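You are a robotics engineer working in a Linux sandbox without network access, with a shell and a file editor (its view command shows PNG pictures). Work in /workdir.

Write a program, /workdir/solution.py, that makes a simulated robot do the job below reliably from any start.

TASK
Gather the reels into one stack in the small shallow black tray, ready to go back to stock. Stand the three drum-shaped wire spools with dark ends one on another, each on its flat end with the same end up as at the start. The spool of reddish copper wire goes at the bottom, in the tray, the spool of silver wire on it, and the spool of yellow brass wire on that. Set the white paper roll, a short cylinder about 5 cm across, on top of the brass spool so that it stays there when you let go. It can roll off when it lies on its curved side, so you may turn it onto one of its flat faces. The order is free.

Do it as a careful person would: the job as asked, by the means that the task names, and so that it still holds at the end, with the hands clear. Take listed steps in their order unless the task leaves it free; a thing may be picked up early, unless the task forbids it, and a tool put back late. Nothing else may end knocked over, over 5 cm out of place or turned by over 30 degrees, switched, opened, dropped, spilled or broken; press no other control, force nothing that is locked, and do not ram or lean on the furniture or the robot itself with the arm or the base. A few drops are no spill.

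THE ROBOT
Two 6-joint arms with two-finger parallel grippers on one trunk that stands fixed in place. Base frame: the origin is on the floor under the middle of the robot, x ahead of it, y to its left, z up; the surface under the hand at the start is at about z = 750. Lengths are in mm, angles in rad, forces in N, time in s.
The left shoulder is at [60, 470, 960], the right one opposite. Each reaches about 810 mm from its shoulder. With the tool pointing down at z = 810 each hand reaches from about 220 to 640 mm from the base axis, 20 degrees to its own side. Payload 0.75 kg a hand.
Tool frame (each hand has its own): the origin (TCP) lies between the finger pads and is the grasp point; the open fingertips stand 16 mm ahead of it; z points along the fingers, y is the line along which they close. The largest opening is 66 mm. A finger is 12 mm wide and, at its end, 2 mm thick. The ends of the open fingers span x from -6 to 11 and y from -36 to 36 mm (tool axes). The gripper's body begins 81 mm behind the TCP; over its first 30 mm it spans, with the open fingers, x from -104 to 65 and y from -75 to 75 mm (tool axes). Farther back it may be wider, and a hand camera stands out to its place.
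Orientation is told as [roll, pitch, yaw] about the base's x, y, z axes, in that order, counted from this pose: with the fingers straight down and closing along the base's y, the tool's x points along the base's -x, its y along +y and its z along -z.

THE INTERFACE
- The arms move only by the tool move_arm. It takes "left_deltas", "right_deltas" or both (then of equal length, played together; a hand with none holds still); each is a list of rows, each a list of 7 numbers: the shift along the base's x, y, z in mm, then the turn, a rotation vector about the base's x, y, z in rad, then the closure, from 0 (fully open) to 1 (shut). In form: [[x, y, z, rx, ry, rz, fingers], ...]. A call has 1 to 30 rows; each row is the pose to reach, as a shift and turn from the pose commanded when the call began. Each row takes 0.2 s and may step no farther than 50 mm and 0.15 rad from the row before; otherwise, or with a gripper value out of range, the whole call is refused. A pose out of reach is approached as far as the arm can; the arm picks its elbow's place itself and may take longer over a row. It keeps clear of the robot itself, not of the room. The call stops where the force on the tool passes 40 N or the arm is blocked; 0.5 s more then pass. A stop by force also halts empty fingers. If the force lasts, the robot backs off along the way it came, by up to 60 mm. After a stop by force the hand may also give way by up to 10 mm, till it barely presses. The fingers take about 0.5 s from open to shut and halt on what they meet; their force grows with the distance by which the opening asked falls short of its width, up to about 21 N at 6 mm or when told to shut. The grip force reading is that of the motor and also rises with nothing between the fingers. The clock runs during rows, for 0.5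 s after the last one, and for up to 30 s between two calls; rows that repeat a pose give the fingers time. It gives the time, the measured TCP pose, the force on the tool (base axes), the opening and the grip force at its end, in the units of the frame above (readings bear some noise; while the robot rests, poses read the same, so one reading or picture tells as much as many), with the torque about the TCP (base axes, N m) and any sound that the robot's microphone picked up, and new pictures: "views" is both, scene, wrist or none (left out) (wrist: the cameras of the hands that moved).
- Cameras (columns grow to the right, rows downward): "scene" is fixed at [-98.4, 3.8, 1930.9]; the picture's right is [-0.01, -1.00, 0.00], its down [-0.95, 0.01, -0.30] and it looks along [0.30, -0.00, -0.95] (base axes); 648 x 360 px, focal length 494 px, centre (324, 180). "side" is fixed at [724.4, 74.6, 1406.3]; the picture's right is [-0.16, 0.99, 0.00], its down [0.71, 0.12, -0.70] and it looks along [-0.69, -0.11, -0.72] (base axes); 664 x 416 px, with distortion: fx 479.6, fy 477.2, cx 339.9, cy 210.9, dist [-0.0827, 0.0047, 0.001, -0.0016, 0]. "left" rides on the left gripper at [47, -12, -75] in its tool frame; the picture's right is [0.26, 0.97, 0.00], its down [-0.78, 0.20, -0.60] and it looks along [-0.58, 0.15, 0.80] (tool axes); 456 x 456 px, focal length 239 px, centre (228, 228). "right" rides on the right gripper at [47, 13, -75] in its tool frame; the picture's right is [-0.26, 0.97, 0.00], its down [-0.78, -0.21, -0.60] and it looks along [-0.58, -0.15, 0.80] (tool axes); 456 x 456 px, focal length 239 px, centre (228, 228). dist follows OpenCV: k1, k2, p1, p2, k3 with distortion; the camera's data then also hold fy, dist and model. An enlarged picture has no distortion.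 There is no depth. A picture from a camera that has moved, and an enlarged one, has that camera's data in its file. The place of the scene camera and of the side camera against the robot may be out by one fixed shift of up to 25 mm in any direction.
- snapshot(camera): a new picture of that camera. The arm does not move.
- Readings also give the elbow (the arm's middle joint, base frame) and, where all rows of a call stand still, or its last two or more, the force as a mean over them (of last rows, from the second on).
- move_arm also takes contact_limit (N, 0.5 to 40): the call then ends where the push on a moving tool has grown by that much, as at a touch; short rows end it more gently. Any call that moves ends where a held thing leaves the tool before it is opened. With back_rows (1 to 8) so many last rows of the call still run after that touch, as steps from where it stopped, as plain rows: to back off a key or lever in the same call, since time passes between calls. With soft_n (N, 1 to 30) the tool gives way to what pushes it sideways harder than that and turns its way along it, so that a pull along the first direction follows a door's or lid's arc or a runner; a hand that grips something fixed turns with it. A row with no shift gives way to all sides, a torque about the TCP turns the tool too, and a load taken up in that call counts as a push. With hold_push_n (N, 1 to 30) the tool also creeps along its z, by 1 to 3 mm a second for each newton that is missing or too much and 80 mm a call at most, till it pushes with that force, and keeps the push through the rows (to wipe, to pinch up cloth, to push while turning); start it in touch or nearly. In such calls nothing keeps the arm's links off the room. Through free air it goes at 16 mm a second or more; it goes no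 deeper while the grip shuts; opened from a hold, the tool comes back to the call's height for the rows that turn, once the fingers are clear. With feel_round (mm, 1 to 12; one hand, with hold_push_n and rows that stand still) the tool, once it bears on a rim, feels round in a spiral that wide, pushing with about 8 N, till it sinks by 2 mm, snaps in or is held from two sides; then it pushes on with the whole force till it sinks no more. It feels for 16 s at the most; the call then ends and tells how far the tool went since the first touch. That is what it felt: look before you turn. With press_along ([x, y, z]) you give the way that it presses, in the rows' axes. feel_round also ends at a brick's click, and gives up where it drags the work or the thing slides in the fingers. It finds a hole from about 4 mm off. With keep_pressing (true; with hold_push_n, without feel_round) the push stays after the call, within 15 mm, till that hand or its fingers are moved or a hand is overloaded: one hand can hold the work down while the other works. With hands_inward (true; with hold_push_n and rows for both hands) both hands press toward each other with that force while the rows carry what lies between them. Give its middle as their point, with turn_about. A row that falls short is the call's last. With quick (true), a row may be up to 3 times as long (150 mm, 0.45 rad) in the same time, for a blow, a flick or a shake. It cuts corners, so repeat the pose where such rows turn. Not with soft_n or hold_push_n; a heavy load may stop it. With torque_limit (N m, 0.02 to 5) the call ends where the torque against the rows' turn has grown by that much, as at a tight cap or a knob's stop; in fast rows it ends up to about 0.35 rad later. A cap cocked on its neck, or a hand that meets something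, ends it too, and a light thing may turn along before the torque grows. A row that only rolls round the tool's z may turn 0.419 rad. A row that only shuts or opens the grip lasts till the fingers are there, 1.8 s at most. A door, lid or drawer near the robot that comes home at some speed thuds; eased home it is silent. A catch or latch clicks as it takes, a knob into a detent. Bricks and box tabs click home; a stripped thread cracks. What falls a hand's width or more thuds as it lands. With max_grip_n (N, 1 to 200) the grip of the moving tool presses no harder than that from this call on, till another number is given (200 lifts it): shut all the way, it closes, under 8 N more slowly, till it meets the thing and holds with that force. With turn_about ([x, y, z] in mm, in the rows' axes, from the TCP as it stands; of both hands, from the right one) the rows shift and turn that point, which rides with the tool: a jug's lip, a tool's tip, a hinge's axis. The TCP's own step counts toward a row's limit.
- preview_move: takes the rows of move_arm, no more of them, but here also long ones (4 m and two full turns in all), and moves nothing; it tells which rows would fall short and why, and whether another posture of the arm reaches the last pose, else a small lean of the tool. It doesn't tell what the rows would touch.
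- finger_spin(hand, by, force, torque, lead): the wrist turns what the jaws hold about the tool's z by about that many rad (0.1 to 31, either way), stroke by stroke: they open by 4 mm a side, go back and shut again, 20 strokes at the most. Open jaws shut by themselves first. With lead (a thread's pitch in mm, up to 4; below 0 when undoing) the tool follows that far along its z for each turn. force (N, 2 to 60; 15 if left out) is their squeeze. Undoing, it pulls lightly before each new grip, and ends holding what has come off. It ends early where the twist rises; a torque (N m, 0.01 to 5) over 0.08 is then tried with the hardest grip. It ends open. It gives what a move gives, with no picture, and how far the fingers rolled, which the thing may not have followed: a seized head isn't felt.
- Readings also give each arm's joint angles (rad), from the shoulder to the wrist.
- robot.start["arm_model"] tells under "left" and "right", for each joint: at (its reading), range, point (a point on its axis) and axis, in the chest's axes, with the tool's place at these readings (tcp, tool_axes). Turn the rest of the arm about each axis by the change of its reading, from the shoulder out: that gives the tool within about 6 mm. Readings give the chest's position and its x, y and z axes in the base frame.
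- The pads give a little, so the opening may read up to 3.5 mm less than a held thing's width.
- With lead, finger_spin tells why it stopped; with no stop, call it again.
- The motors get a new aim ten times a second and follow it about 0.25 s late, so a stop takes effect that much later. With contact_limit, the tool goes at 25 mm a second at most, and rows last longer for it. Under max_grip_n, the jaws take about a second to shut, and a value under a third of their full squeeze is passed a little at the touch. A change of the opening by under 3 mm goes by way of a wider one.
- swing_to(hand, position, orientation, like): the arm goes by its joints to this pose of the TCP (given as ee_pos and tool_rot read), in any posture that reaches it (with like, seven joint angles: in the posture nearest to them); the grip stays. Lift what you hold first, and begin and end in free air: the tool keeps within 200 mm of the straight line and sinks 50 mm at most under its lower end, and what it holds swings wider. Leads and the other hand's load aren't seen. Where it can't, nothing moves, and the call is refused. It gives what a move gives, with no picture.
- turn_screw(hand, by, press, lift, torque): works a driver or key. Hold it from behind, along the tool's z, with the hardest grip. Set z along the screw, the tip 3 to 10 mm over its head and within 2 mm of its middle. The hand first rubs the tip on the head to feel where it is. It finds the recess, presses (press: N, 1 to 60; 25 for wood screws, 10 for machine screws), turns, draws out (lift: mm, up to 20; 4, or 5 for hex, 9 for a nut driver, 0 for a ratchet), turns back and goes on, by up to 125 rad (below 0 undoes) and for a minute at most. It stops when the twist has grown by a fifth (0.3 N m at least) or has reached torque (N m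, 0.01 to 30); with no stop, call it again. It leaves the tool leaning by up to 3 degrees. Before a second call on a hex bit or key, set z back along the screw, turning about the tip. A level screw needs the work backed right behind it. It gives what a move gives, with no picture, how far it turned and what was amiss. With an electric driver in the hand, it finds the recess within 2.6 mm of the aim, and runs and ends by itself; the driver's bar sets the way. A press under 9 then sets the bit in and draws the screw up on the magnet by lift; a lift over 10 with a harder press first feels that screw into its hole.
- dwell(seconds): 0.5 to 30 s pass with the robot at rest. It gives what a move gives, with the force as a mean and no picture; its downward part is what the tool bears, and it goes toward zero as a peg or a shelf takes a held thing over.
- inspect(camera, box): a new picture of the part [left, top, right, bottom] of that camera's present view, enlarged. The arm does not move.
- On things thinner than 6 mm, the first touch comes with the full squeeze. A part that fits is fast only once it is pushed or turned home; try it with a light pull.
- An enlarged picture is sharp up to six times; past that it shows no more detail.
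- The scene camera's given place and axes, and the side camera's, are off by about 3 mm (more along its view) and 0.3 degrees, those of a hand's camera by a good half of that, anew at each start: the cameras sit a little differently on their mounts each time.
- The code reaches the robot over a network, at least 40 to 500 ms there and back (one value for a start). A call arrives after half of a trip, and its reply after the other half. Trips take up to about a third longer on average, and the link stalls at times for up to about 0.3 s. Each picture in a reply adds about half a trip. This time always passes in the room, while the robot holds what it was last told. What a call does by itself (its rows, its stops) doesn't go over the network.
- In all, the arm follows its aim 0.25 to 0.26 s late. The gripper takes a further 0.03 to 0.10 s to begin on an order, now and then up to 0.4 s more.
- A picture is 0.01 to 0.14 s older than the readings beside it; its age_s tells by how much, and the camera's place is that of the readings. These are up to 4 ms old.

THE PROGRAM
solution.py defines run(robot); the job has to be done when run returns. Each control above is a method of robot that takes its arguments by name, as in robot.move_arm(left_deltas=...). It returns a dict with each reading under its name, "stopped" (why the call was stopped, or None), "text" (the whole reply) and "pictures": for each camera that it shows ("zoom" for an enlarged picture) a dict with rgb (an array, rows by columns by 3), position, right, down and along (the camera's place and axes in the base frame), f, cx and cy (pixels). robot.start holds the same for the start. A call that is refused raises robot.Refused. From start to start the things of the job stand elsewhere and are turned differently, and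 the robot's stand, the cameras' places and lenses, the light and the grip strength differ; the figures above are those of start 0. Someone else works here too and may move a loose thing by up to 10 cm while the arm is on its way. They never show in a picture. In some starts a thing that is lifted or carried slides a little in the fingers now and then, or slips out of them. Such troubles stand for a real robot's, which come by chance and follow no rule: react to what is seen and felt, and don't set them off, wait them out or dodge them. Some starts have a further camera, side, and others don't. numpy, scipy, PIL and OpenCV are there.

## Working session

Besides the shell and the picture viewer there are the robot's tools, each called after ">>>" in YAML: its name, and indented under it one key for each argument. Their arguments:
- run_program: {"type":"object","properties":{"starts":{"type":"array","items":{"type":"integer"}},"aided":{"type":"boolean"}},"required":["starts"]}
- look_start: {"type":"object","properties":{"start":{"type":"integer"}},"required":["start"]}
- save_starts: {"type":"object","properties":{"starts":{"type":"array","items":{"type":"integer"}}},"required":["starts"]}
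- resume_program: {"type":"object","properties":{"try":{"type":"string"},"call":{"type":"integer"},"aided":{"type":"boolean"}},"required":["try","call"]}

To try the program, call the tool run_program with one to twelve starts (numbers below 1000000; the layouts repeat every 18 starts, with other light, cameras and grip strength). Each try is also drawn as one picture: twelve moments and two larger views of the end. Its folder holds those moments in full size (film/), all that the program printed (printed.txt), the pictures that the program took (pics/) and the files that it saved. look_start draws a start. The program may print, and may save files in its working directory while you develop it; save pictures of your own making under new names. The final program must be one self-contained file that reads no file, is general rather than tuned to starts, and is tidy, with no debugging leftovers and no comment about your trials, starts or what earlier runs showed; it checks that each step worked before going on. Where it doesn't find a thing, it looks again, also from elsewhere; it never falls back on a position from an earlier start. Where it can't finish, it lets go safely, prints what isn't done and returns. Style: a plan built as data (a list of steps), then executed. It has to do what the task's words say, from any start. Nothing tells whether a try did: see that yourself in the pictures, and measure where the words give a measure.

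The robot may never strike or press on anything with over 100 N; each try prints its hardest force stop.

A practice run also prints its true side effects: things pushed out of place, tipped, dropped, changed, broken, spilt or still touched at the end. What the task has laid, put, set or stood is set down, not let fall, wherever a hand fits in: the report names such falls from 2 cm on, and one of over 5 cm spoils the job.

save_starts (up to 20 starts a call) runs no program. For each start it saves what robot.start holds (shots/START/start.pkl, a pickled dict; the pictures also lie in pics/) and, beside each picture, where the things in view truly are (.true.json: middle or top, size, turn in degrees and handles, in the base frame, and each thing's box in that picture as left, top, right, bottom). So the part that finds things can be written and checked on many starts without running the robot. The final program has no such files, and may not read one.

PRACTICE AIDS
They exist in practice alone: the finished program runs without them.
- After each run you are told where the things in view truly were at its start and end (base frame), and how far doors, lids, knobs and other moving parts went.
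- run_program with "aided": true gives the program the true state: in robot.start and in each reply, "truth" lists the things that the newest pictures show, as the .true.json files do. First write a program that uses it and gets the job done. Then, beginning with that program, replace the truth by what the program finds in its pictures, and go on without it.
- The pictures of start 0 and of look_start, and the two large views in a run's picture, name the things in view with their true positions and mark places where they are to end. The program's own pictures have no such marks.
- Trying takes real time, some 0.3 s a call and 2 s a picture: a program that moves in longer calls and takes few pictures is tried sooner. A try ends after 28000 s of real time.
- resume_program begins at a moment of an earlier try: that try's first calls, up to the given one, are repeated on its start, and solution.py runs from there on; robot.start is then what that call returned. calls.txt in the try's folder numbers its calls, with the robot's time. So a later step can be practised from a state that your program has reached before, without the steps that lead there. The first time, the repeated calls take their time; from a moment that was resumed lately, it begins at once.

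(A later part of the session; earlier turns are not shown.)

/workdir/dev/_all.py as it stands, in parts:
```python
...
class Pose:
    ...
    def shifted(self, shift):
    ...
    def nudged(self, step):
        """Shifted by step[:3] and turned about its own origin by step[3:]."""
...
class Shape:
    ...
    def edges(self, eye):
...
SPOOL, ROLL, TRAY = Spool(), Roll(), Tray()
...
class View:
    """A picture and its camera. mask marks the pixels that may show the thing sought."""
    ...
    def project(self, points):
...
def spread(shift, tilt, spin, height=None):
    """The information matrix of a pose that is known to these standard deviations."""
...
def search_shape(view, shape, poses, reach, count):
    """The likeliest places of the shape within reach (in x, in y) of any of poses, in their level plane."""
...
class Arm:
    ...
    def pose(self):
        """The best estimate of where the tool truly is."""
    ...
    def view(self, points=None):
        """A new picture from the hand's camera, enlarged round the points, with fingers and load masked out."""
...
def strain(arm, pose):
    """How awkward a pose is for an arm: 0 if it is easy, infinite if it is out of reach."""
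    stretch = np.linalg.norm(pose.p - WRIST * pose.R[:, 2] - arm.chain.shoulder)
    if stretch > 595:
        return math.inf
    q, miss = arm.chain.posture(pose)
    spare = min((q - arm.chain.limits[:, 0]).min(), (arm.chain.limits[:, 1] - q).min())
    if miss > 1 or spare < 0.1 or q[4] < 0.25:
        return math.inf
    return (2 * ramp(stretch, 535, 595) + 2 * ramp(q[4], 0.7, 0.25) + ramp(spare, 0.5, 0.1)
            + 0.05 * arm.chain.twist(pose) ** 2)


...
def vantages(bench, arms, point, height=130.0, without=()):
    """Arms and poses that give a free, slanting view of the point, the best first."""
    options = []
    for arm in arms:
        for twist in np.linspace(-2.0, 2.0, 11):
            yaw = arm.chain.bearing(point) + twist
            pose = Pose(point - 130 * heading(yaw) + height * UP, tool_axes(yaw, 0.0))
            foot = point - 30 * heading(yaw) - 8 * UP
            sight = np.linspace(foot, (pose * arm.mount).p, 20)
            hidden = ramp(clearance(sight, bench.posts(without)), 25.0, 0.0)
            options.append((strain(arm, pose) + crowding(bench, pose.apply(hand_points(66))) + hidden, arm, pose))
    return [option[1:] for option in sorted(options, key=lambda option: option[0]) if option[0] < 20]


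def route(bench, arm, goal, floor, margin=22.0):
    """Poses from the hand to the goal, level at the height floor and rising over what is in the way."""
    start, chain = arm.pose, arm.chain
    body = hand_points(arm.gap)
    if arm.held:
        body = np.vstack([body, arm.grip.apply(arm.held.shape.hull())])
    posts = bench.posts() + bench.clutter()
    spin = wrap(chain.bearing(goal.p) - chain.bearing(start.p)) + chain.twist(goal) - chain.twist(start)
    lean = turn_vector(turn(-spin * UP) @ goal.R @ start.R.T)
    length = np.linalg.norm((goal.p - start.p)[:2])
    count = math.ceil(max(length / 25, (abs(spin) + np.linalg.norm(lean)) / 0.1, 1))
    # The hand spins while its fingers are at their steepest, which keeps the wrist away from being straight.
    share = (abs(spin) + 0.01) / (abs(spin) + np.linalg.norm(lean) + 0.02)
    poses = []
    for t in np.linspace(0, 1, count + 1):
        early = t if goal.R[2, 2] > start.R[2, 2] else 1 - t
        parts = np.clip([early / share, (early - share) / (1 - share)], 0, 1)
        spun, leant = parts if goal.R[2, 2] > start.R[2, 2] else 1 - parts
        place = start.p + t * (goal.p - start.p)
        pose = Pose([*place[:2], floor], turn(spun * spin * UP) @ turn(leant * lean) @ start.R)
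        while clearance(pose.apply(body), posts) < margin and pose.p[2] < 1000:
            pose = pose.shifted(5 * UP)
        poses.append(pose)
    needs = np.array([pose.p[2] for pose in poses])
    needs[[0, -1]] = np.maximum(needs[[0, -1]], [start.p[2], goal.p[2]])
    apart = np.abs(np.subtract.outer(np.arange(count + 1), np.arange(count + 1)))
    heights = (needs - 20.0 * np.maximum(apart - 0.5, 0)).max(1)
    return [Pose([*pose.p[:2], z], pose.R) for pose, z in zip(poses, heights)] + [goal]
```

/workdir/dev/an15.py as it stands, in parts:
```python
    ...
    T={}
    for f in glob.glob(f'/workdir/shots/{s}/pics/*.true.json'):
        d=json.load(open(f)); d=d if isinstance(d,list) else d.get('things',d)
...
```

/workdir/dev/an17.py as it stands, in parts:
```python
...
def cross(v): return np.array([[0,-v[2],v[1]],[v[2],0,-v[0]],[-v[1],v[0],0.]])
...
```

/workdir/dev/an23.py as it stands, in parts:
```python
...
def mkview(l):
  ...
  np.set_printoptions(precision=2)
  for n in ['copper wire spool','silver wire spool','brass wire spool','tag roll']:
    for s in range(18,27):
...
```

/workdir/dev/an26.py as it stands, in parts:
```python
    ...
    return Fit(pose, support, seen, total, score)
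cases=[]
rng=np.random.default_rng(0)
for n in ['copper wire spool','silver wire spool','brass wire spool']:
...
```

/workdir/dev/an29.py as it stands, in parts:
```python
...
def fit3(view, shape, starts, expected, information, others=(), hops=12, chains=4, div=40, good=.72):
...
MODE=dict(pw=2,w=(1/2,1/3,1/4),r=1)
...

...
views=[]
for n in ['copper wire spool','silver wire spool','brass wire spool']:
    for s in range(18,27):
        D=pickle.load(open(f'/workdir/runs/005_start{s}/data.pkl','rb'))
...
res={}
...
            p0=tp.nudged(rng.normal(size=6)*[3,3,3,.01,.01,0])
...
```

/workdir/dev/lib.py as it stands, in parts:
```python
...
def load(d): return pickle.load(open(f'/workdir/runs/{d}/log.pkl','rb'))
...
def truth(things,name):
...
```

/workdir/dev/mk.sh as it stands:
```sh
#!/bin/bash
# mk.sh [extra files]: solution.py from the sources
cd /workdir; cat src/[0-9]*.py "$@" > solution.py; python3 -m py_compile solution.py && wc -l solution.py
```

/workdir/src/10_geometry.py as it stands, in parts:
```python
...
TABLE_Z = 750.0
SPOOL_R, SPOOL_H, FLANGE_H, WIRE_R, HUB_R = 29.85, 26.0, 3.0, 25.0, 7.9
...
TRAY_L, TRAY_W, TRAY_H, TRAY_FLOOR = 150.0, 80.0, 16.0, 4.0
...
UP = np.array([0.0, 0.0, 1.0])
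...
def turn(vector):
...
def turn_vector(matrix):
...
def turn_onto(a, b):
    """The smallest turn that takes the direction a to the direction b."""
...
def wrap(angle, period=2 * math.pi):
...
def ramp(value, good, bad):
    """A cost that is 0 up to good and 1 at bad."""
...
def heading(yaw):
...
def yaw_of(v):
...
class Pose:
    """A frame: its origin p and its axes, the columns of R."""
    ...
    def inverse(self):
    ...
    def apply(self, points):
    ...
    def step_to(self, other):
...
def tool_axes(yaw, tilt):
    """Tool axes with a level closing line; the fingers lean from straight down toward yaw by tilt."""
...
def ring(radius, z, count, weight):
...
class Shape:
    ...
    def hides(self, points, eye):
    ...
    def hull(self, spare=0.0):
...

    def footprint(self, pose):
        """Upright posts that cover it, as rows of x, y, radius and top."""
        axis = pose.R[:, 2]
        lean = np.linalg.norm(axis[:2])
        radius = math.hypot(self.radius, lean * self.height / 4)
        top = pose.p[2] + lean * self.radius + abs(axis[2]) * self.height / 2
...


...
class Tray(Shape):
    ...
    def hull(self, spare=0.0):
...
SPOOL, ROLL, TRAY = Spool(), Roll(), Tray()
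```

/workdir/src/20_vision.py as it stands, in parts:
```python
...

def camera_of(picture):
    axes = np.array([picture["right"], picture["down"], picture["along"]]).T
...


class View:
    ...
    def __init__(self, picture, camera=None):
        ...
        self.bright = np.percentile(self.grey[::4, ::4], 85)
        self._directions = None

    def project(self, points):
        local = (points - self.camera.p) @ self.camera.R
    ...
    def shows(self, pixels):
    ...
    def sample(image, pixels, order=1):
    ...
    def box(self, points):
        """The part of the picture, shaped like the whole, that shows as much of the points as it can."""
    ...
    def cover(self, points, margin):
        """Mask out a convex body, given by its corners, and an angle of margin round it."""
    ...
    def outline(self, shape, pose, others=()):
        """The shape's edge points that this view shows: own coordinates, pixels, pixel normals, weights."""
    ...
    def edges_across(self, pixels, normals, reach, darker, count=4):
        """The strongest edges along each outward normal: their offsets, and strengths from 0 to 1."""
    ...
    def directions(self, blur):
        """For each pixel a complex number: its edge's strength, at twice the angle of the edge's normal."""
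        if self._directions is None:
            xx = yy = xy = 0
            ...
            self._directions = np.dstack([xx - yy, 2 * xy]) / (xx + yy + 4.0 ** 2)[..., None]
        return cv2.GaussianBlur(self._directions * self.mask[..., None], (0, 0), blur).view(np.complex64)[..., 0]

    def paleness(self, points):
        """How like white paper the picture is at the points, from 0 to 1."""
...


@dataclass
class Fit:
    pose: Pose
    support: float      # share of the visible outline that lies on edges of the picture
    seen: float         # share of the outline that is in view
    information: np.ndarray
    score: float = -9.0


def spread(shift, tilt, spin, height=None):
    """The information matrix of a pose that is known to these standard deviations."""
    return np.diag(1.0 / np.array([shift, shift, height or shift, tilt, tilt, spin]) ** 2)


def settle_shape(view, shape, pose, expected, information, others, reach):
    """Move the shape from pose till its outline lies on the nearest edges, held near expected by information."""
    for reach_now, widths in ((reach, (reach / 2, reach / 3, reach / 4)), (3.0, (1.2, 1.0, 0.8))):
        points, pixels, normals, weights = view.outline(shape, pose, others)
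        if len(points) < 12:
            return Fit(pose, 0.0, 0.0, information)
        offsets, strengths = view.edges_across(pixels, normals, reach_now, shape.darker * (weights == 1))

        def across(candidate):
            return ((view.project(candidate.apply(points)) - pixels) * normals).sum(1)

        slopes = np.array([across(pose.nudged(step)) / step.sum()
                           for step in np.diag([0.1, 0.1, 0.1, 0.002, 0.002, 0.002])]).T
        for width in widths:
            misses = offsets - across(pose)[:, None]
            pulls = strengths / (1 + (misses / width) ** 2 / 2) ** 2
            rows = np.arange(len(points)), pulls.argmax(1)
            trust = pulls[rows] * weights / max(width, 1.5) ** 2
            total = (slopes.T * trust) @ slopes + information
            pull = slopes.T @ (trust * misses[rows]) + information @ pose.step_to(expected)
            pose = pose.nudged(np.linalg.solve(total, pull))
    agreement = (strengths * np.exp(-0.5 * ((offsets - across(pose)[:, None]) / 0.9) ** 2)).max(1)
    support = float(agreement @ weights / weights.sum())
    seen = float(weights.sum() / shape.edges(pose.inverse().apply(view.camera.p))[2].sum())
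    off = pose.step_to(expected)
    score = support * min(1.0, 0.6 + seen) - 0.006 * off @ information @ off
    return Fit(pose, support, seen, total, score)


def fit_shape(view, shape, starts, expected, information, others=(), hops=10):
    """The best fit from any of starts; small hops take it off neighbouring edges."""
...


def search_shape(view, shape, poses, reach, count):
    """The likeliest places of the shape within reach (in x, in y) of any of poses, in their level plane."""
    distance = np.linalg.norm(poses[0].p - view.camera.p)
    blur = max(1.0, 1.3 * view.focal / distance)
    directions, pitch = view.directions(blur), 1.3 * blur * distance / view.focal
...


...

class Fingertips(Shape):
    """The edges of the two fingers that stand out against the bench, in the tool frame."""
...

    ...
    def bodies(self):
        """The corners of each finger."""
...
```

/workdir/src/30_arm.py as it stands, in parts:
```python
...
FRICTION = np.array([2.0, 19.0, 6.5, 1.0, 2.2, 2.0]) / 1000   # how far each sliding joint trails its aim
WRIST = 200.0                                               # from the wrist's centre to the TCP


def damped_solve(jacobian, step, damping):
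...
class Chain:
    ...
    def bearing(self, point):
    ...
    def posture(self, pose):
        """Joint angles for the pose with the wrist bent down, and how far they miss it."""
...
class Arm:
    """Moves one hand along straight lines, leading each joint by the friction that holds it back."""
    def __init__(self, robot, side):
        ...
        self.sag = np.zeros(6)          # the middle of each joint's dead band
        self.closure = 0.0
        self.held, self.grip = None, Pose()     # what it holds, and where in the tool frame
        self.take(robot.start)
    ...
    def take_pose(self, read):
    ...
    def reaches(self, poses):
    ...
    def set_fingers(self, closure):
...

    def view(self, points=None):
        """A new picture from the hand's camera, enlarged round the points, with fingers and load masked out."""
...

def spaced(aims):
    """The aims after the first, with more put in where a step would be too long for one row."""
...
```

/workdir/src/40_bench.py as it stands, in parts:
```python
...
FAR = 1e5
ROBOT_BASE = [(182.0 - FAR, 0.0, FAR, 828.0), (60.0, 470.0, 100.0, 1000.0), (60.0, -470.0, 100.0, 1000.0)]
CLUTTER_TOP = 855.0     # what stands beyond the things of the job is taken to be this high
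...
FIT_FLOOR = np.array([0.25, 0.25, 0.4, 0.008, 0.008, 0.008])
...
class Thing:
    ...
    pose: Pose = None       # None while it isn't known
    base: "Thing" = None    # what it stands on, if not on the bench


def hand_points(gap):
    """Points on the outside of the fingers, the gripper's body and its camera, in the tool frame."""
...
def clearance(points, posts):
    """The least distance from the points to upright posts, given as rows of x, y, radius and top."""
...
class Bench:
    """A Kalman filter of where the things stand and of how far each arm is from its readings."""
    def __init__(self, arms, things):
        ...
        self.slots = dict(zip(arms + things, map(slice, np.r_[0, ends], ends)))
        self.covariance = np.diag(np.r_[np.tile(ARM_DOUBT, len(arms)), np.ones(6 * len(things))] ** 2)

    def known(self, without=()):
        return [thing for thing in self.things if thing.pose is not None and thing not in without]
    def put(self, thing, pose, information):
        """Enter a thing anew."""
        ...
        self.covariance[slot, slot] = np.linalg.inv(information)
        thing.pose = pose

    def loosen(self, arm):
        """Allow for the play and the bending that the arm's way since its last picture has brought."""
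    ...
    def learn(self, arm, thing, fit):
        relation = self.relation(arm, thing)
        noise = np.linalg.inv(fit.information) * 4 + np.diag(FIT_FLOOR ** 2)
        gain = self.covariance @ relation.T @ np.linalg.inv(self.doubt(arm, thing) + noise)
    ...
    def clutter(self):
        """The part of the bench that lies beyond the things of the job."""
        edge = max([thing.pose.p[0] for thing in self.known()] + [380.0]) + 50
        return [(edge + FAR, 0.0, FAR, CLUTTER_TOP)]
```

```bash
cd /workdir/dev; python3 - <<'E'
s=open('an26.py').read()
s=s[:s.index('cases=[]\nrng')]+'''
_dir=View.directions
def directions(self,blur):
    d=_dir(self,blur)
    return d/(np.abs(d)+MODE['k']/blur) if MODE['k'] else d
View.directions=directions
MODE.update(pw=3,w=(1,.7,1/2,1/3,1/5),r=1,k=0)
views=[]
for n in ['copper wire spool','silver wire spool','brass wire spool']:
    for s in range(18,27):
        D=pickle.load(open(f'/workdir/runs/005_start{s}/data.pkl','rb'))
        l=[l for l in D['looks'] if l[0]==n][0]; views.append((mkview(l),truth(D['truth'],n)[1]))
res={}
for k in (0,2,1,.5,.2):
    MODE['k']=k; rng=np.random.default_rng(0); r=[]; r0=[]; d=[]; t=time.time()
    for v,tp in views:
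        for _ in range(4):
            p0=tp.nudged(rng.normal(size=6)*[3,3,3,.01,.01,0])
            st=[x for z in(-8,0,8) for x in search_shape(v,SPOOL,[p0.shifted([0,0,z])],(35,35),2)]
            f=fit3(v,SPOOL,st,p0,spread(25,.06,1,12),hops=8)[0]; r.append(f.support)
            r0.append(fit3(v,SPOOL,st,p0,spread(25,.06,1,12),hops=0)[0].support)
            d.append(np.linalg.norm(v.project(st[2].p)-v.project(f.pose.p)))
    res[k]=np.array(r); print(k,'%.2fs'%((time.time()-t)/len(r)),'nohop fails',(np.array(r0)<.7).sum(),'start off px',np.percentile(d,[50,90]),np.sort(r)[:8].round(2).tolist())
'''
open('an29.py','w').write(s)
E
python3 an29.py
```

```text
0 0.16s nohop fails 19 start off px [ 4.4 11.9] [0.44, 0.53, 0.67, 0.68, 0.72, 0.74, 0.74, 0.74]
2 0.17s nohop fails 19 start off px [ 4.2 12. ] [0.44, 0.44, 0.68, 0.72, 0.72, 0.74, 0.74, 0.74]
1 0.18s nohop fails 17 start off px [ 3.7 14. ] [0.43, 0.44, 0.72, 0.72, 0.74, 0.74, 0.74, 0.75]
0.5 0.19s nohop fails 13 start off px [ 3.2 15.6] [0.43, 0.44, 0.72, 0.72, 0.73, 0.74, 0.75, 0.75]
0.2 0.18s nohop fails 13 start off px [ 2.9 11.2] [0.44, 0.72, 0.72, 0.73, 0.74, 0.75, 0.75, 0.75]
```

```bash
cd /workdir; python3 - <<'E'
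p='/workdir/src/20_vision.py'; s=open(p).read()
s=s.replace('''    for reach_now, widths in ((reach, (reach / 2, reach / 3, reach / 4)), (3.0, (1.2, 1.0, 0.8))):
''','''    for reach_now, widths, caution in ((reach, reach * np.array([1, 0.7, 0.5, 0.3, 0.2]), 3), (3, (1.2, 1, 0.8), 0)):
''')
s=s.replace('''shape.darker * (weights == 1))

''','''shape.darker * (weights == 1))
        alone = (strengths[:, 0] / (strengths.sum(1) + 1e-6)) ** caution    # lone edges can't be mistaken

''')
s=s.replace("trust = pulls[rows] * weights / max","trust = pulls[rows] * weights * alone / max")
a=s.index('def fit_shape'); b=s.index('def search_shape')
s=s[:a]+'''def fit_shape(view, shape, starts, expected, information, others=(), hops=8):
    """The best fit from any of starts; small hops take it off neighbouring edges."""
    def settled(start, reach):
        return settle_shape(view, shape, start, expected, information, others, reach)

    fits = sorted((settled(start, 8.0) for start in starts), reverse=True)
    best, chance = fits[0], np.random.default_rng(0)
    for fit in (fits * 5)[:5]:
        for _ in range(hops):
            loose = np.linalg.cholesky(np.linalg.inv(fit.information / 40 + information))
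            fit = max(fit, settled(fit.pose.nudged(loose @ chance.standard_normal(6)), 6.0))
        best = max(best, fit)
        if best.support > 0.74:
            break
    return best


'''+s[b:]
s=s.replace('''    score: float = -9.0
''','''    score: float = -9.0

    def __lt__(self, other):
        return self.score < other.score
''')
s=s.replace('''        return cv2.GaussianBlur(self._directions * self.mask[..., None], (0, 0), blur).view(np.complex64)[..., 0]
''','''        blurred = cv2.GaussianBlur(self._directions * self.mask[..., None], (0, 0), blur).view(np.complex64)[..., 0]
        return blurred / (np.abs(blurred) + 0.4 / blur)
''')
open(p,'w').write(s)
E
cd dev; python3 an22.py | grep -v Tray | cut -c1-110
```

```text
18 Spoo 0.1 0.6s  *0.76/1.0 *0.72/1.0 *0.77/1.0  0.56/1.0  0.50/1.0  0.48/1.0  0.50/1.0  0.52/1.0
18 Roll 1.4 1.8s   0.65/1.0  0.59/1.0 *0.58/1.0 *0.77/1.0  0.59/1.0  0.57/1.0  0.53/1.0  0.57/1.0
19 Spoo 0.1 0.5s  *0.78/1.0 *0.80/1.0 *0.72/0.9  0.46/1.0  0.44/1.0  0.53/1.0  0.48/1.0  0.50/1.0
19 Roll 1.2 1.6s  *0.81/1.0  0.58/1.0  0.64/1.0  0.60/1.0  0.65/1.0  0.63/1.0  0.58/1.0  0.49/1.0
20 Spoo 0.1 0.5s  *0.83/1.0 *0.77/1.0 *0.74/1.0  0.42/1.0  0.42/1.0  0.45/1.0  0.48/1.0  0.40/1.0
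20 Roll 1.3 1.6s  *0.80/1.0  0.59/1.0  0.47/1.0  0.50/1.0  0.47/1.0  0.58/1.0  0.65/1.0  0.48/1.0
21 Spoo 0.1 0.5s  *0.76/1.0 *0.80/1.0  0.44/1.0  0.39/0.7 *0.80/0.4  0.47/1.0  0.47/1.0  0.49/1.0
21 Roll 1.1 1.6s  *0.70/1.0  0.71/0.8  0.54/1.0  0.59/0.5  0.64/0.4  0.56/1.0  0.54/1.0  0.50/1.0
22 Spoo 0.1 0.5s  *0.75/1.0 *0.75/1.0 *0.77/1.0  0.50/1.0  0.54/1.0  0.41/1.0  0.62/1.0  0.51/1.0
22 Roll 0.8 1.2s  *0.79/1.0  0.57/1.0  0.43/1.0  0.49/1.0  0.37/1.0  0.64/1.0  0.35/1.0  0.47/1.0
23 Spoo 0.1 0.5s  *0.74/1.0 *0.74/1.0 *0.80/1.0  0.47/1.0  0.48/1.0  0.42/1.0  0.54/1.0  0.46/1.0
23 Roll 1.3 1.6s  *0.78/1.0  0.58/1.0  0.68/1.0  0.62/1.0  0.57/1.0  0.56/1.0  0.68/1.0 *0.47/1.0
24 Spoo 0.1 0.5s  *0.76/1.0 *0.91/1.0 *0.81/1.0  0.49/1.0  0.52/1.0  0.59/1.0  0.36/1.0  0.39/1.0
24 Roll 1.0 1.4s  *0.80/1.0 *0.77/1.0  0.54/1.0  0.71/1.0  0.63/1.2  0.50/1.0  0.52/1.0  0.52/1.0
25 Spoo 0.1 0.5s  *0.85/1.0 *0.74/1.0 *0.81/1.0  0.50/1.0  0.46/1.0  0.42/1.0  0.41/1.0  0.42/1.0
25 Roll 1.2 1.5s  *0.83/1.0  0.50/1.0  0.56/1.0  0.45/1.0  0.47/1.0  0.42/1.0  0.44/1.0  0.42/1.0
26 Spoo 0.1 0.5s  *0.84/1.0 *0.84/1.0 *0.77/1.0  0.51/1.0  0.50/1.0  0.44/1.0  0.54/1.0  0.43/1.0
26 Roll 1.4 1.8s  *0.55/1.0  0.52/1.0  0.59/1.0  0.65/1.0  0.54/1.0  0.55/1.0  0.58/1.0  0.56/1.0
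[{'name': 'black tray', 'top': [378.0, -16.0, 754.0], 'size': [144.0, 74.0], 'yaw': -107.0}]
```

```bash
cd /workdir; python3 - <<'E'
p='/workdir/src/20_vision.py'; s=open(p).read()
a=s.index('@dataclass\nclass Fit'); b=s.index('def search_shape')
s=s[:a]+'''@dataclass
class Fit:
    pose: Pose
    expected: Pose
    support: float = 0.0            # share of the visible outline that lies on edges of the picture
    seen: float = 0.0               # share of the outline that is in view
    information: np.ndarray = 0.0   # what the picture tells of the pose
    score: float = -9.0

    def __lt__(self, other):
        return self.score < other.score


def spread(shift, tilt, spin, height=None):
    """The information matrix of a pose that is known to these standard deviations."""
    return np.diag(1.0 / np.array([shift, shift, height or shift, tilt, tilt, spin]) ** 2)


def settle_shape(view, shape, pose, expected, prior, others, reach):
    """Move the shape from pose till its outline lies on the nearest edges, held near expected by prior."""
    for reach_now, widths, caution in ((reach, reach * np.array([1, 0.7, 0.5, 0.3, 0.2]), 3), (3, (1.2, 1, 0.8), 0)):
        points, pixels, normals, weights = view.outline(shape, pose, others)
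        if len(points) < 12:
            return Fit(pose, expected)
        offsets, strengths = view.edges_across(pixels, normals, reach_now, shape.darker * (weights == 1))
        alone = (strengths[:, 0] / (strengths.sum(1) + 1e-6)) ** caution    # lone edges can't be mistaken

        def across(candidate):
            return ((view.project(candidate.apply(points)) - pixels) * normals).sum(1)

        slopes = np.array([across(pose.nudged(step)) / step.sum()
                           for step in np.diag([0.1, 0.1, 0.1, 0.002, 0.002, 0.002])]).T
        for width in widths:
            misses = offsets - across(pose)[:, None]
            pulls = strengths / (1 + (misses / width) ** 2 / 2) ** 2
            rows = np.arange(len(points)), pulls.argmax(1)
            trust = pulls[rows] * weights * alone / max(width, 1.5) ** 2
            information = (slopes.T * trust) @ slopes
            pull = slopes.T @ (trust * misses[rows]) + prior @ pose.step_to(expected)
            pose = pose.nudged(np.linalg.solve(information + prior, pull))
    agreement = (strengths * np.exp(-0.5 * ((offsets - across(pose)[:, None]) / 0.9) ** 2)).max(1)
    support = float(agreement @ weights / weights.sum())
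    seen = min(1.0, weights.sum() / shape.edges(pose.inverse().apply(view.camera.p))[2].sum())
    off = pose.step_to(expected)
    return Fit(pose, expected, support, seen, information, support * min(1.0, 0.6 + seen) - 0.006 * off @ prior @ off)


def fit_shape(view, shape, starts, prior, expected=None, others=(), hops=8):
    """The best fit from any of starts, held near expected or else its start. Hops take it off neighbouring edges."""
    fits = sorted((settle_shape(view, shape, start, expected or start, prior, others, 8.0) for start in starts),
                  reverse=True)
    best, chance = fits[0], np.random.default_rng(0)
    for fit in (fits * 5)[:5]:
        for _ in range(hops):
            hop = np.linalg.cholesky(np.linalg.inv(fit.information / 40 + prior)) @ chance.standard_normal(6)
            fit = max(fit, settle_shape(view, shape, fit.pose.nudged(hop), fit.expected, prior, others, 6.0))
        best = max(best, fit)
        if best.support > 0.74:
            break
    return best


def starts_near(view, shape, poses, reach):
    """For each of poses, its likeliest shifts of up to reach."""
    count = math.ceil(4 / len(poses))
    return [start for pose in poses for start in search_shape(view, shape, [pose], (reach, reach), count) or [pose]]


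'''+s[b:]
s=s.replace('''        self._directions = None

''','''        self._directions = {}

''')
a=s.index('        if self._directions is None:'); b=s.index('    def paleness')
s=s[:a]+'''        if blur not in self._directions:
            xx = yy = xy = 0
            for image in (self.grey, 2 * self.yellow):
                gy, gx = np.gradient(image)
                xx, yy, xy = xx + gx * gx, yy + gy * gy, xy + gx * gy
            sharp = np.dstack([xx - yy, 2 * xy]) * (self.mask / (xx + yy + 4.0 ** 2))[..., None]
            blurred = cv2.GaussianBlur(sharp, (0, 0), blur) @ np.array([1, 1j], np.complex64)
            self._directions[blur] = blurred / (np.abs(blurred) + 0.4 / blur)
        return self._directions[blur]

'''+s[b:]
s=s.replace("blur = max(1.0, 1.3 * view.focal / distance)","blur = max(1.0, round(2.6 * view.focal / distance) / 2)")
s=s.replace('''class Fingertips(Shape):''','''def wire_colour(view, pose):
    """The name of the wire on a spool, or None if the picture doesn't show it plainly."""
    points = np.vstack([ring(WIRE_R, z, 72, 0)[0] for z in np.linspace(-8, 8, 9)])
    pixels = view.project(pose.apply(points[~SPOOL.hides(points, pose.inverse().apply(view.camera.p))]))
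    pixels = pixels[view.shows(pixels)]
    if len(pixels) < 30:
        return None
    white = view.rgb[view.grey >= 0.9 * view.bright].mean(0)
    colour = np.array([view.sample(channel, pixels).mean() for channel in np.moveaxis(view.rgb, 2, 0)]) / white
    miss, name = min((np.linalg.norm(colour / colour.sum() - shares), name) for name, shares in WIRES.items())
    return name if miss < 0.055 else None


class Fingertips(Shape):''')
s=s.replace('''def camera_of(picture):''','''# The shares of red, green and blue in each wire, under light that leaves the bench white.
WIRES = {"copper spool": (0.51, 0.31, 0.18), "silver spool": (0.32, 0.335, 0.345), "brass spool": (0.405, 0.365, 0.23)}


def camera_of(picture):''')
open(p,'w').write(s)

p='/workdir/src/10_geometry.py'; s=open(p).read()
s=s.replace('''    def footprint(self, pose):
        """Upright posts''','''    def rests(self, point):
        """The ways in which it can rest on a level surface at the point."""
        lying = [Pose(point + self.radius * UP, turn(yaw * UP) @ turn([0, math.pi / 2, 0]))
                 for yaw in np.arange(12) * math.pi / 12]
        return [[Pose(point + self.height / 2 * UP)], lying]

    def footprint(self, pose):
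        """Upright posts''')
s=s.replace('''    def footprint(self, pose):
        return [(x, y, 2.0''','''    def rests(self, point):
        return [[Pose(point, turn(yaw * UP)) for yaw in np.arange(24) * math.pi / 24]]

    def footprint(self, pose):
        return [(x, y, 2.0''')
open(p,'w').write(s)

p='/workdir/src/30_arm.py'; s=open(p).read()
a=s.index('    def view(self, points=None):'); b=s.index('def spaced')
s=s[:a]+'''    def masked(self, picture):
        view = View(picture, self.pose * self.mount)
        for finger in Fingertips(self.gap).bodies():
            view.cover(self.pose.apply(finger), 0.014)
        return view

    def view(self, points=None):
        """A new picture from the hand's camera, enlarged round the points, with the fingers masked out."""
        picture = take_picture(self.robot, self.side, View(self.picture, self.pose * self.mount), points)
        self.take_pose(camera_of(picture) * self.given_mount.inverse())
        return self.masked(picture)

    def calibrate(self):
        """Find the camera's true place on the hand from where it sees the fingertips."""
        view = View(take_picture(self.robot, self.side), self.given_mount)
        starts = [Pose([x, y, 0]) for x in (-3, 0, 3) for y in (-2, 0, 2)]
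        fit = fit_shape(view, Fingertips(self.gap), starts, spread(2.5, 0.003, 0.003), Pose())
        if fit.support > max(self.mount_support, 0.5):
            self.mount, self.mount_support = fit.pose.inverse() * self.given_mount, fit.support


class SceneCamera:
    def __init__(self, robot):
        self.robot, self.whole = robot, View(robot.start["pictures"]["scene"])

    def view(self, points=None):
        """A new picture, enlarged round the points, with the robot's base plate masked out."""
        view = View(take_picture(self.robot, "scene", self.whole, points))
        view.cover(np.array([(x, y, PLATE_TOP) for x in (0, PLATE_FRONT) for y in (-560, 560)]), 0.0)
        return view


def take_picture(robot, camera, whole=None, points=None):
    if points is None:
        return robot.snapshot(camera=camera)["pictures"][camera]
    return robot.inspect(camera=camera, box=whole.box(points))["pictures"]["zoom"]


'''+s[b:]
s=s.replace('''WRIST = 200.0                                               # from the wrist's centre to the TCP
''','''WRIST = 200.0                                               # from the wrist's centre to the TCP
PLATE_FRONT, PLATE_TOP = 182.0, 828.0                       # the plate that the arms stand on
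''')
s=s.replace("        self.closure = 0.0\n","        self.closure, self.parked = 0.0, False\n")
open(p,'w').write(s)

p='/workdir/src/40_bench.py'; s=open(p).read()
s=s.replace("ROBOT_BASE = [(182.0 - FAR, 0.0, FAR, 828.0), (60.0","ROBOT_BASE = [(PLATE_FRONT - FAR, 0.0, FAR, PLATE_TOP), (60.0")
s=s.replace('''    base: "Thing" = None    # what it stands on, if not on the bench
''','''    last: Pose = None       # where it was before that
    base: "Thing" = None    # what it has been set on

    @property
    def seat(self):
        """The middle of the face on which the next thing is to stand."""
        return self.pose.p + (TRAY_FLOOR if self.shape is TRAY else self.shape.height / 2) * UP

    def pile(self):
        """It and all that it stands on, from the top down."""
        return [self] + (self.base.pile() if self.base else [])

    def forget(self):
        self.pose, self.last, self.base = None, self.pose or self.last, None
''')
s=s.replace('''np.ones(6 * len(things))] ** 2)
''','''np.ones(6 * len(things))] ** 2)
        self.farthest = 380.0
''')
s=s.replace('''        thing.pose = pose

''','''        thing.pose, self.farthest = pose, max(self.farthest, pose.p[0])

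''')
s=s.replace('''np.linalg.inv(fit.information) * 4 + np.diag(FIT_FLOOR ** 2)''','''np.linalg.inv(fit.information / 4 + spread(1000, 10, 10)) + np.diag(FIT_FLOOR ** 2)''')
s=s.replace('''        edge = max([thing.pose.p[0] for thing in self.known()] + [380.0]) + 50
        return [(edge + FAR, 0.0, FAR, CLUTTER_TOP)]
''','''        return [(self.farthest + 50 + FAR, 0.0, FAR, CLUTTER_TOP)]

    def occluders(self, thing):
        return [(other.shape, other.pose) for other in self.known([thing]) if other.shape.cylinders]
''')
open(p,'w').write(s)
E
cat > src/50_plan.py <<'E'


# ---------------------------------------------------------------- planning

PAD = np.array([4.0, 0.0, 0.0])     # the middle of the finger pads, in the tool frame
OPEN_HAND = hand_points(66.0)
TWISTS = np.linspace(-1.8, 1.8, 13)


def strain(arm, pose):
    """How awkward a pose is for an arm: 0 if it is easy, infinite if it is out of reach."""
    stretch = np.linalg.norm(pose.p - WRIST * pose.R[:, 2] - arm.chain.shoulder)
    if stretch > 595:
        return math.inf
    q, miss = arm.chain.posture(pose)
    spare = min((q - arm.chain.limits[:, 0]).min(), (arm.chain.limits[:, 1] - q).min())
    if miss > 1 or spare < 0.1 or q[4] < 0.25:
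        return math.inf
    return (2 * ramp(stretch, 535, 595) + 2 * ramp(q[4], 0.7, 0.25) + ramp(spare, 0.5, 0.1)
            + 0.05 * arm.chain.twist(pose) ** 2)


def crowding(bench, points, without=()):
    """How near the points come to other things: 0 if they have room, infinite if they would touch."""
    room = clearance(points, bench.posts(without))
    if room < 2:
        return math.inf
    return 3 * ramp(room, 25, 3) + min(ramp(clearance(points, bench.clutter()), 5, -20), 3)


def best_first(options):
    """The possible ones of options, rows that begin with a cost, without that cost."""
    return [option[1:] for option in sorted(options, key=lambda option: option[0]) if option[0] < math.inf]


def vantages(bench, arms, point, height, without=()):
    """Arms and poses that give a free, slanting view of the point, the best first."""
    options = []
    for arm, twist in itertools.product(arms, TWISTS):
        yaw = arm.chain.bearing(point) + twist
        pose = Pose(point - 130 * heading(yaw) + height * UP, tool_axes(yaw, 0.0))
        sight = np.linspace(point - 30 * heading(yaw) - 8 * UP, (pose * arm.mount).p, 20)
        cost = ramp(clearance(sight, bench.posts(without)), 25, 0) + 0.4 * arm.parked
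        options.append((cost + strain(arm, pose) + crowding(bench, pose.apply(OPEN_HAND)), arm, pose))
    return best_first(options)


def is_upright(pose):
    return abs(pose.R[2, 2]) > 0.7


@dataclass
class Grasp:
    """A way to take a thing across its diameter and to stand it on its end."""
    arm: Arm
    yaw: float      # for a lying thing, counted from its axis
    tilt: float
    tip: float      # by how much the tilt changes on the way

    def pose(self, thing):
        """The tool's pose as the fingers close."""
        if is_upright(thing.pose):
            axes = tool_axes(self.yaw, self.tilt)
            point = thing.pose.p + max(23 - thing.shape.height / 2, thing.shape.height / 2 - 10) * UP
        else:
            yaw = yaw_of(thing.pose.R[:, 2]) + self.yaw
            axes = tool_axes(yaw, self.tilt)
            point = thing.pose.p + 4 * np.sign(self.tip) * heading(yaw)
        return Pose(point - axes @ PAD, axes)


def setting(grip, shape, base, yaw, tilt):
    """The tool's pose, near this yaw and tilt, at which a thing held at grip stands on the base."""
    axes = tool_axes(yaw, tilt)
    axis = axes @ grip.R[:, 2]
    axes = turn_onto(axis * np.sign(axis[2]), UP) @ axes
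    return Pose(base.seat + shape.height / 2 * UP - axes @ grip.p, axes)


def best_setting(bench, arm, grip, thing, base, tilt):
    """The cost and the yaw of the best way to stand a thing on the base."""
    options = []
    for yaw in arm.chain.bearing(base.seat) + np.r_[TWISTS, TWISTS + math.pi] if tilt < -0.6 else \
            arm.chain.bearing(base.seat) + TWISTS:
        pose = setting(grip, thing.shape, base, yaw, tilt)
        cost = crowding(bench, pose.apply(OPEN_HAND), [thing] + base.pile()[:-1]) + strain(arm, pose)
        if cost < math.inf and tilt > 0.6:
            cost += strain(arm, Pose(pose.p, tool_axes(yaw, 0.65))) / 3
        options.append((cost, yaw))
    return min(options)


def grasps(bench, thing, base):
    """The ways to take the thing to the base, the best first."""
    upright = is_upright(thing.pose)
    if upright:
        leans = [(tilt, 0.0, 2 * (tilt - 0.2) ** 2) for tilt in np.linspace(-0.3, 0.6, 7)]
    else:
        leans = [(tilt, math.pi / 2, 3 * (tilt + 0.35) ** 2) for tilt in np.linspace(-0.5, 0.0, 5)]
        leans += [(tilt, -math.pi / 2, 2.0) for tilt in (0.3, 0.45, 0.6)]
    options = []
    for arm, (tilt, tip, cost) in itertools.product(bench.arms, leans):
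        yaws = arm.chain.bearing(thing.pose.p) + TWISTS if upright else (0.0, math.pi)
        ways = [Grasp(arm, yaw, tilt, tip) for yaw in yaws]
        grip = ways[0].pose(thing).inverse() * thing.pose
        cost += best_setting(bench, arm, grip, thing, base, tilt + tip)[0]
        for way in ways if cost < math.inf else ():
            pose = way.pose(thing)
            room = crowding(bench, pose.apply(OPEN_HAND), thing.pile()[:-1] or [thing])
            options.append((cost + room + strain(arm, pose), way))
    return [way for way, in best_first(options)]


def load_points(arm):
    return (arm.pose * arm.grip).apply(arm.held.shape.hull())


def body_points(arm):
    """The hand and its load, in the tool frame."""
    load = arm.grip.apply(arm.held.shape.hull()) if arm.held else np.zeros((0, 3))
    return np.vstack([hand_points(arm.gap), load])


def outlooks(bench, arm, base, goal):
    """Poses near the goal from which the camera sees the base past the hand's load, the best first."""
    view = arm.masked(arm.picture)
    view.cover(load_points(arm), 0.02)
    side, options = goal.R[:, 1], []
    for ahead, aside, above in itertools.product((-60, -30, 0, 30), (-75, -45, 0, 45, 75), (30, 55)):
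        pose = goal.shifted(ahead * np.cross(side, UP) + aside * side + above * UP)
        view.camera = pose * arm.mount
        whole = base.shape.edges(base.pose.inverse().apply(view.camera.p))[2].sum()
        hidden = 1 - view.outline(base.shape, base.pose)[3].sum() / whole
        cost = 4 * hidden + 0.006 * np.linalg.norm(pose.p - goal.p) + crowding(bench, pose.apply(body_points(arm)))
        options.append((cost + strain(arm, pose), pose))
    return [pose for pose, in best_first(options)]


def route(bench, arm, goal, floor):
    """Poses from the hand to the goal, level at the height floor and rising over what is in the way."""
    start, chain, body = arm.pose, arm.chain, body_points(arm)
    posts, clutter = bench.posts(), bench.clutter()
    spin = wrap(chain.bearing(goal.p) - chain.bearing(start.p)) + chain.twist(goal) - chain.twist(start)
    lean = turn_vector(turn(-spin * UP) @ goal.R @ start.R.T)
    length = np.linalg.norm((goal.p - start.p)[:2])
    count = math.ceil(max(length / 25, (abs(spin) + np.linalg.norm(lean)) / 0.09, 1))
    # The hand spins while its fingers are at their steepest, which keeps the wrist from going straight.
    rising = goal.R[2, 2] > start.R[2, 2]
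    share = (abs(spin) + 0.01) / (abs(spin) + np.linalg.norm(lean) + 0.02)
    poses = []
    for t in np.linspace(0, 1, count + 1):
        early = t if rising else 1 - t
        parts = np.clip([early / share, (early - share) / (1 - share)], 0, 1)
        spun, leant = parts if rising else 1 - parts
        x, y, _ = start.p + t * (goal.p - start.p)
        pose = Pose([x, y, floor], turn(spun * spin * UP) @ turn(leant * lean) @ start.R)
        while pose.p[2] < 1000 and (clearance(pose.apply(body), posts) < 22 or clearance(pose.apply(body), clutter) < 0
                                    or pose.apply(body)[:, 2].min() < TABLE_Z + 15):
            pose = pose.shifted(5 * UP)
        poses.append(pose)
    needs = np.array([pose.p[2] for pose in poses])
    needs[[0, -1]] = np.maximum(needs[[0, -1]], [start.p[2], goal.p[2]])
    apart = np.abs(np.subtract.outer(np.arange(count + 1), np.arange(count + 1)))
    heights = (needs - 20.0 * np.maximum(apart - 1, 0)).max(1)
    return [Pose([*pose.p[:2], z], pose.R) for pose, z in zip(poses, heights)] + [goal]
E
cat > src/60_job.py <<'E'


# --------------------------------------------------------------------- job

SAFE_Z = 880.0      # an empty hand travels at least this high
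WORK_AREA = np.array([400.0, 0.0, TABLE_Z]), (215.0, 470.0)
SWEEP = [np.array([x, y, TABLE_Z]) for x, way in ((280, 1), (450, -1)) for y in way * np.array([300, 100, -100, -300])]
GOOD_FIT = 0.64


class Setback(Exception):
    """A step did not work out; it may be tried again."""


class Job:
    def __init__(self, robot):
        self.arms = [Arm(robot, side) for side in ("left", "right")]
        self.scene = SceneCamera(robot)
        shapes = {"tray": TRAY, **dict.fromkeys(WIRES, SPOOL), "roll": ROLL}
        self.things = {name: Thing(name, shape) for name, shape in shapes.items()}
        self.bench = Bench(self.arms, list(self.things.values()))
        self.checked = False

    # ---- moving

    def move(self, arm, *goals, **options):
        arm.parked = False
        stopped = arm.move(*goals, **options)
        if arm.held and arm.gap < 2 * arm.held.shape.radius - 15:
            raise Setback(f"the {self.lose_load(arm).name} left the fingers")
        if stopped:
            raise Setback(f"the {arm.side} arm was stopped: {stopped}")

    def park(self, arm):
        if not arm.parked:
            out = np.sign(arm.chain.shoulder[1])
            self.move(arm, *route(self.bench, arm, Pose([300, 400 * out, 1000], tool_axes(-0.5 * out, 0)), SAFE_Z))
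            arm.parked = True

    def travel(self, arm, goal):
        """Take the hand to the goal: high when it is empty, and no higher than need be when it holds something."""
        for other in self.arms:
            if other is not arm:
                self.park(other)
        floor = min(arm.pose.p[2], goal.p[2]) if arm.held else SAFE_Z
        self.move(arm, *route(self.bench, arm, goal, floor))

    def approach(self, arm, goal):
        """Come to a nearby goal from above and from one side, so that friction acts alike each time."""
        aside = heading(arm.chain.bearing(goal.p) + math.pi / 2)
        self.move(arm, goal.shifted(14 * UP + 5 * aside), goal, pace=8)

    def lower(self, arm, height, beyond):
        """Go straight down, aiming a little beyond the height, and tell whether the hand got there."""
        for extra in (0, 2, 4):
            self.move(arm, arm.pose.shifted((height - beyond - extra - arm.pose.p[2]) * UP), pace=6, free=False)
            if arm.pose.p[2] < height + 2.5 - beyond / 3:
                return True
        return arm.pose.p[2] < height + 4

    def rise(self, arm, by):
        self.move(arm, arm.pose.shifted(by * UP), pace=12)

    # ---- seeing

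    def watch(self, arm, point, height=130.0, without=(), turned=0):
        """Go where the camera has a good view of the point; turned asks for another side of it."""
        poses = []
        for arm, pose in vantages(self.bench, [arm] if arm else self.arms, point, height, without):
            if all(np.linalg.norm(pose.p - other.p) > 80 for other in poses) and arm.reaches([pose]):
                poses.append(pose)
                if len(poses) > turned:
                    self.travel(arm, pose)
                    if arm.mount_support < 0.85:
                        arm.calibrate()
                    return arm
        return None

    def picture(self, arm, *things):
        """A picture, enlarged round where the things should be."""
        self.bench.loosen(arm)
        spare = max(8 + 3 * np.sqrt(np.diag(self.bench.doubt(arm, thing))[:2].max()) for thing in things)
        points = [thing.pose.apply(thing.shape.hull(spare)) for thing in things]
        view = arm.view(np.vstack(points + ([load_points(arm)] if arm.held else [])))
        if arm.held:
            self.measure_grip(arm, view)
            view.cover(load_points(arm), 0.012)
        return view

    def measure(self, arm, view, thing):
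        """Fit the thing near where it should be and, if it is there, learn from that."""
        doubt = 4 * (self.bench.doubt(arm, thing) + np.diag(FIT_FLOOR ** 2))
        wide = np.sqrt(np.diag(doubt))
        heights = (0,) if wide[2] < 5 else 0.6 * wide[2] * np.array([-1, 0, 1])
        yaws = (0,) if wide[5] < 0.08 or (thing.shape.cylinders and is_upright(thing.pose)) else (-0.07, 0, 0.07)
        poses = [thing.pose.nudged(np.array([0, 0, z, 0, 0, yaw])) for z in heights for yaw in yaws]
        starts = [thing.pose] + starts_near(view, thing.shape, poses, 4 + 1.5 * wide[:2].max())
        fit = fit_shape(view, thing.shape, starts, np.linalg.inv(doubt), thing.pose, self.bench.occluders(thing))
        found = fit.support > GOOD_FIT and fit.seen > 0.15
        if found:
            self.bench.learn(arm, thing, fit)
        return found

    def measure_grip(self, arm, view):
        """See where the load sits in the fingers; it may have slid or swung there."""
        expected, side = arm.pose * arm.grip, arm.pose.R[:, 1]
        axes = np.kron(np.eye(2), arm.pose.R)
        prior = axes @ np.diag(1 / np.array([5, 1.5, 5, 0.04, 0.12, 0.04]) ** 2) @ axes.T
        poses = [expected.nudged(np.r_[-sink * UP, swing * side]) for sink in (0, 5, 10) for swing in (-0.12, 0, 0.12)]
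        starts = [expected] + starts_near(view, arm.held.shape, poses, 6)
        fit = fit_shape(view, arm.held.shape, starts, prior, expected)
        if fit.support > GOOD_FIT - 0.08:
            arm.grip = arm.pose.inverse() * fit.pose

    def require(self, arm, thing):
        """Make sure that the thing is where it should be."""
        if not self.measure(arm, self.picture(arm, thing), thing):
            self.lose(thing)
            raise Setback(f"the {thing.name} is not where it was")

    def lose(self, thing):
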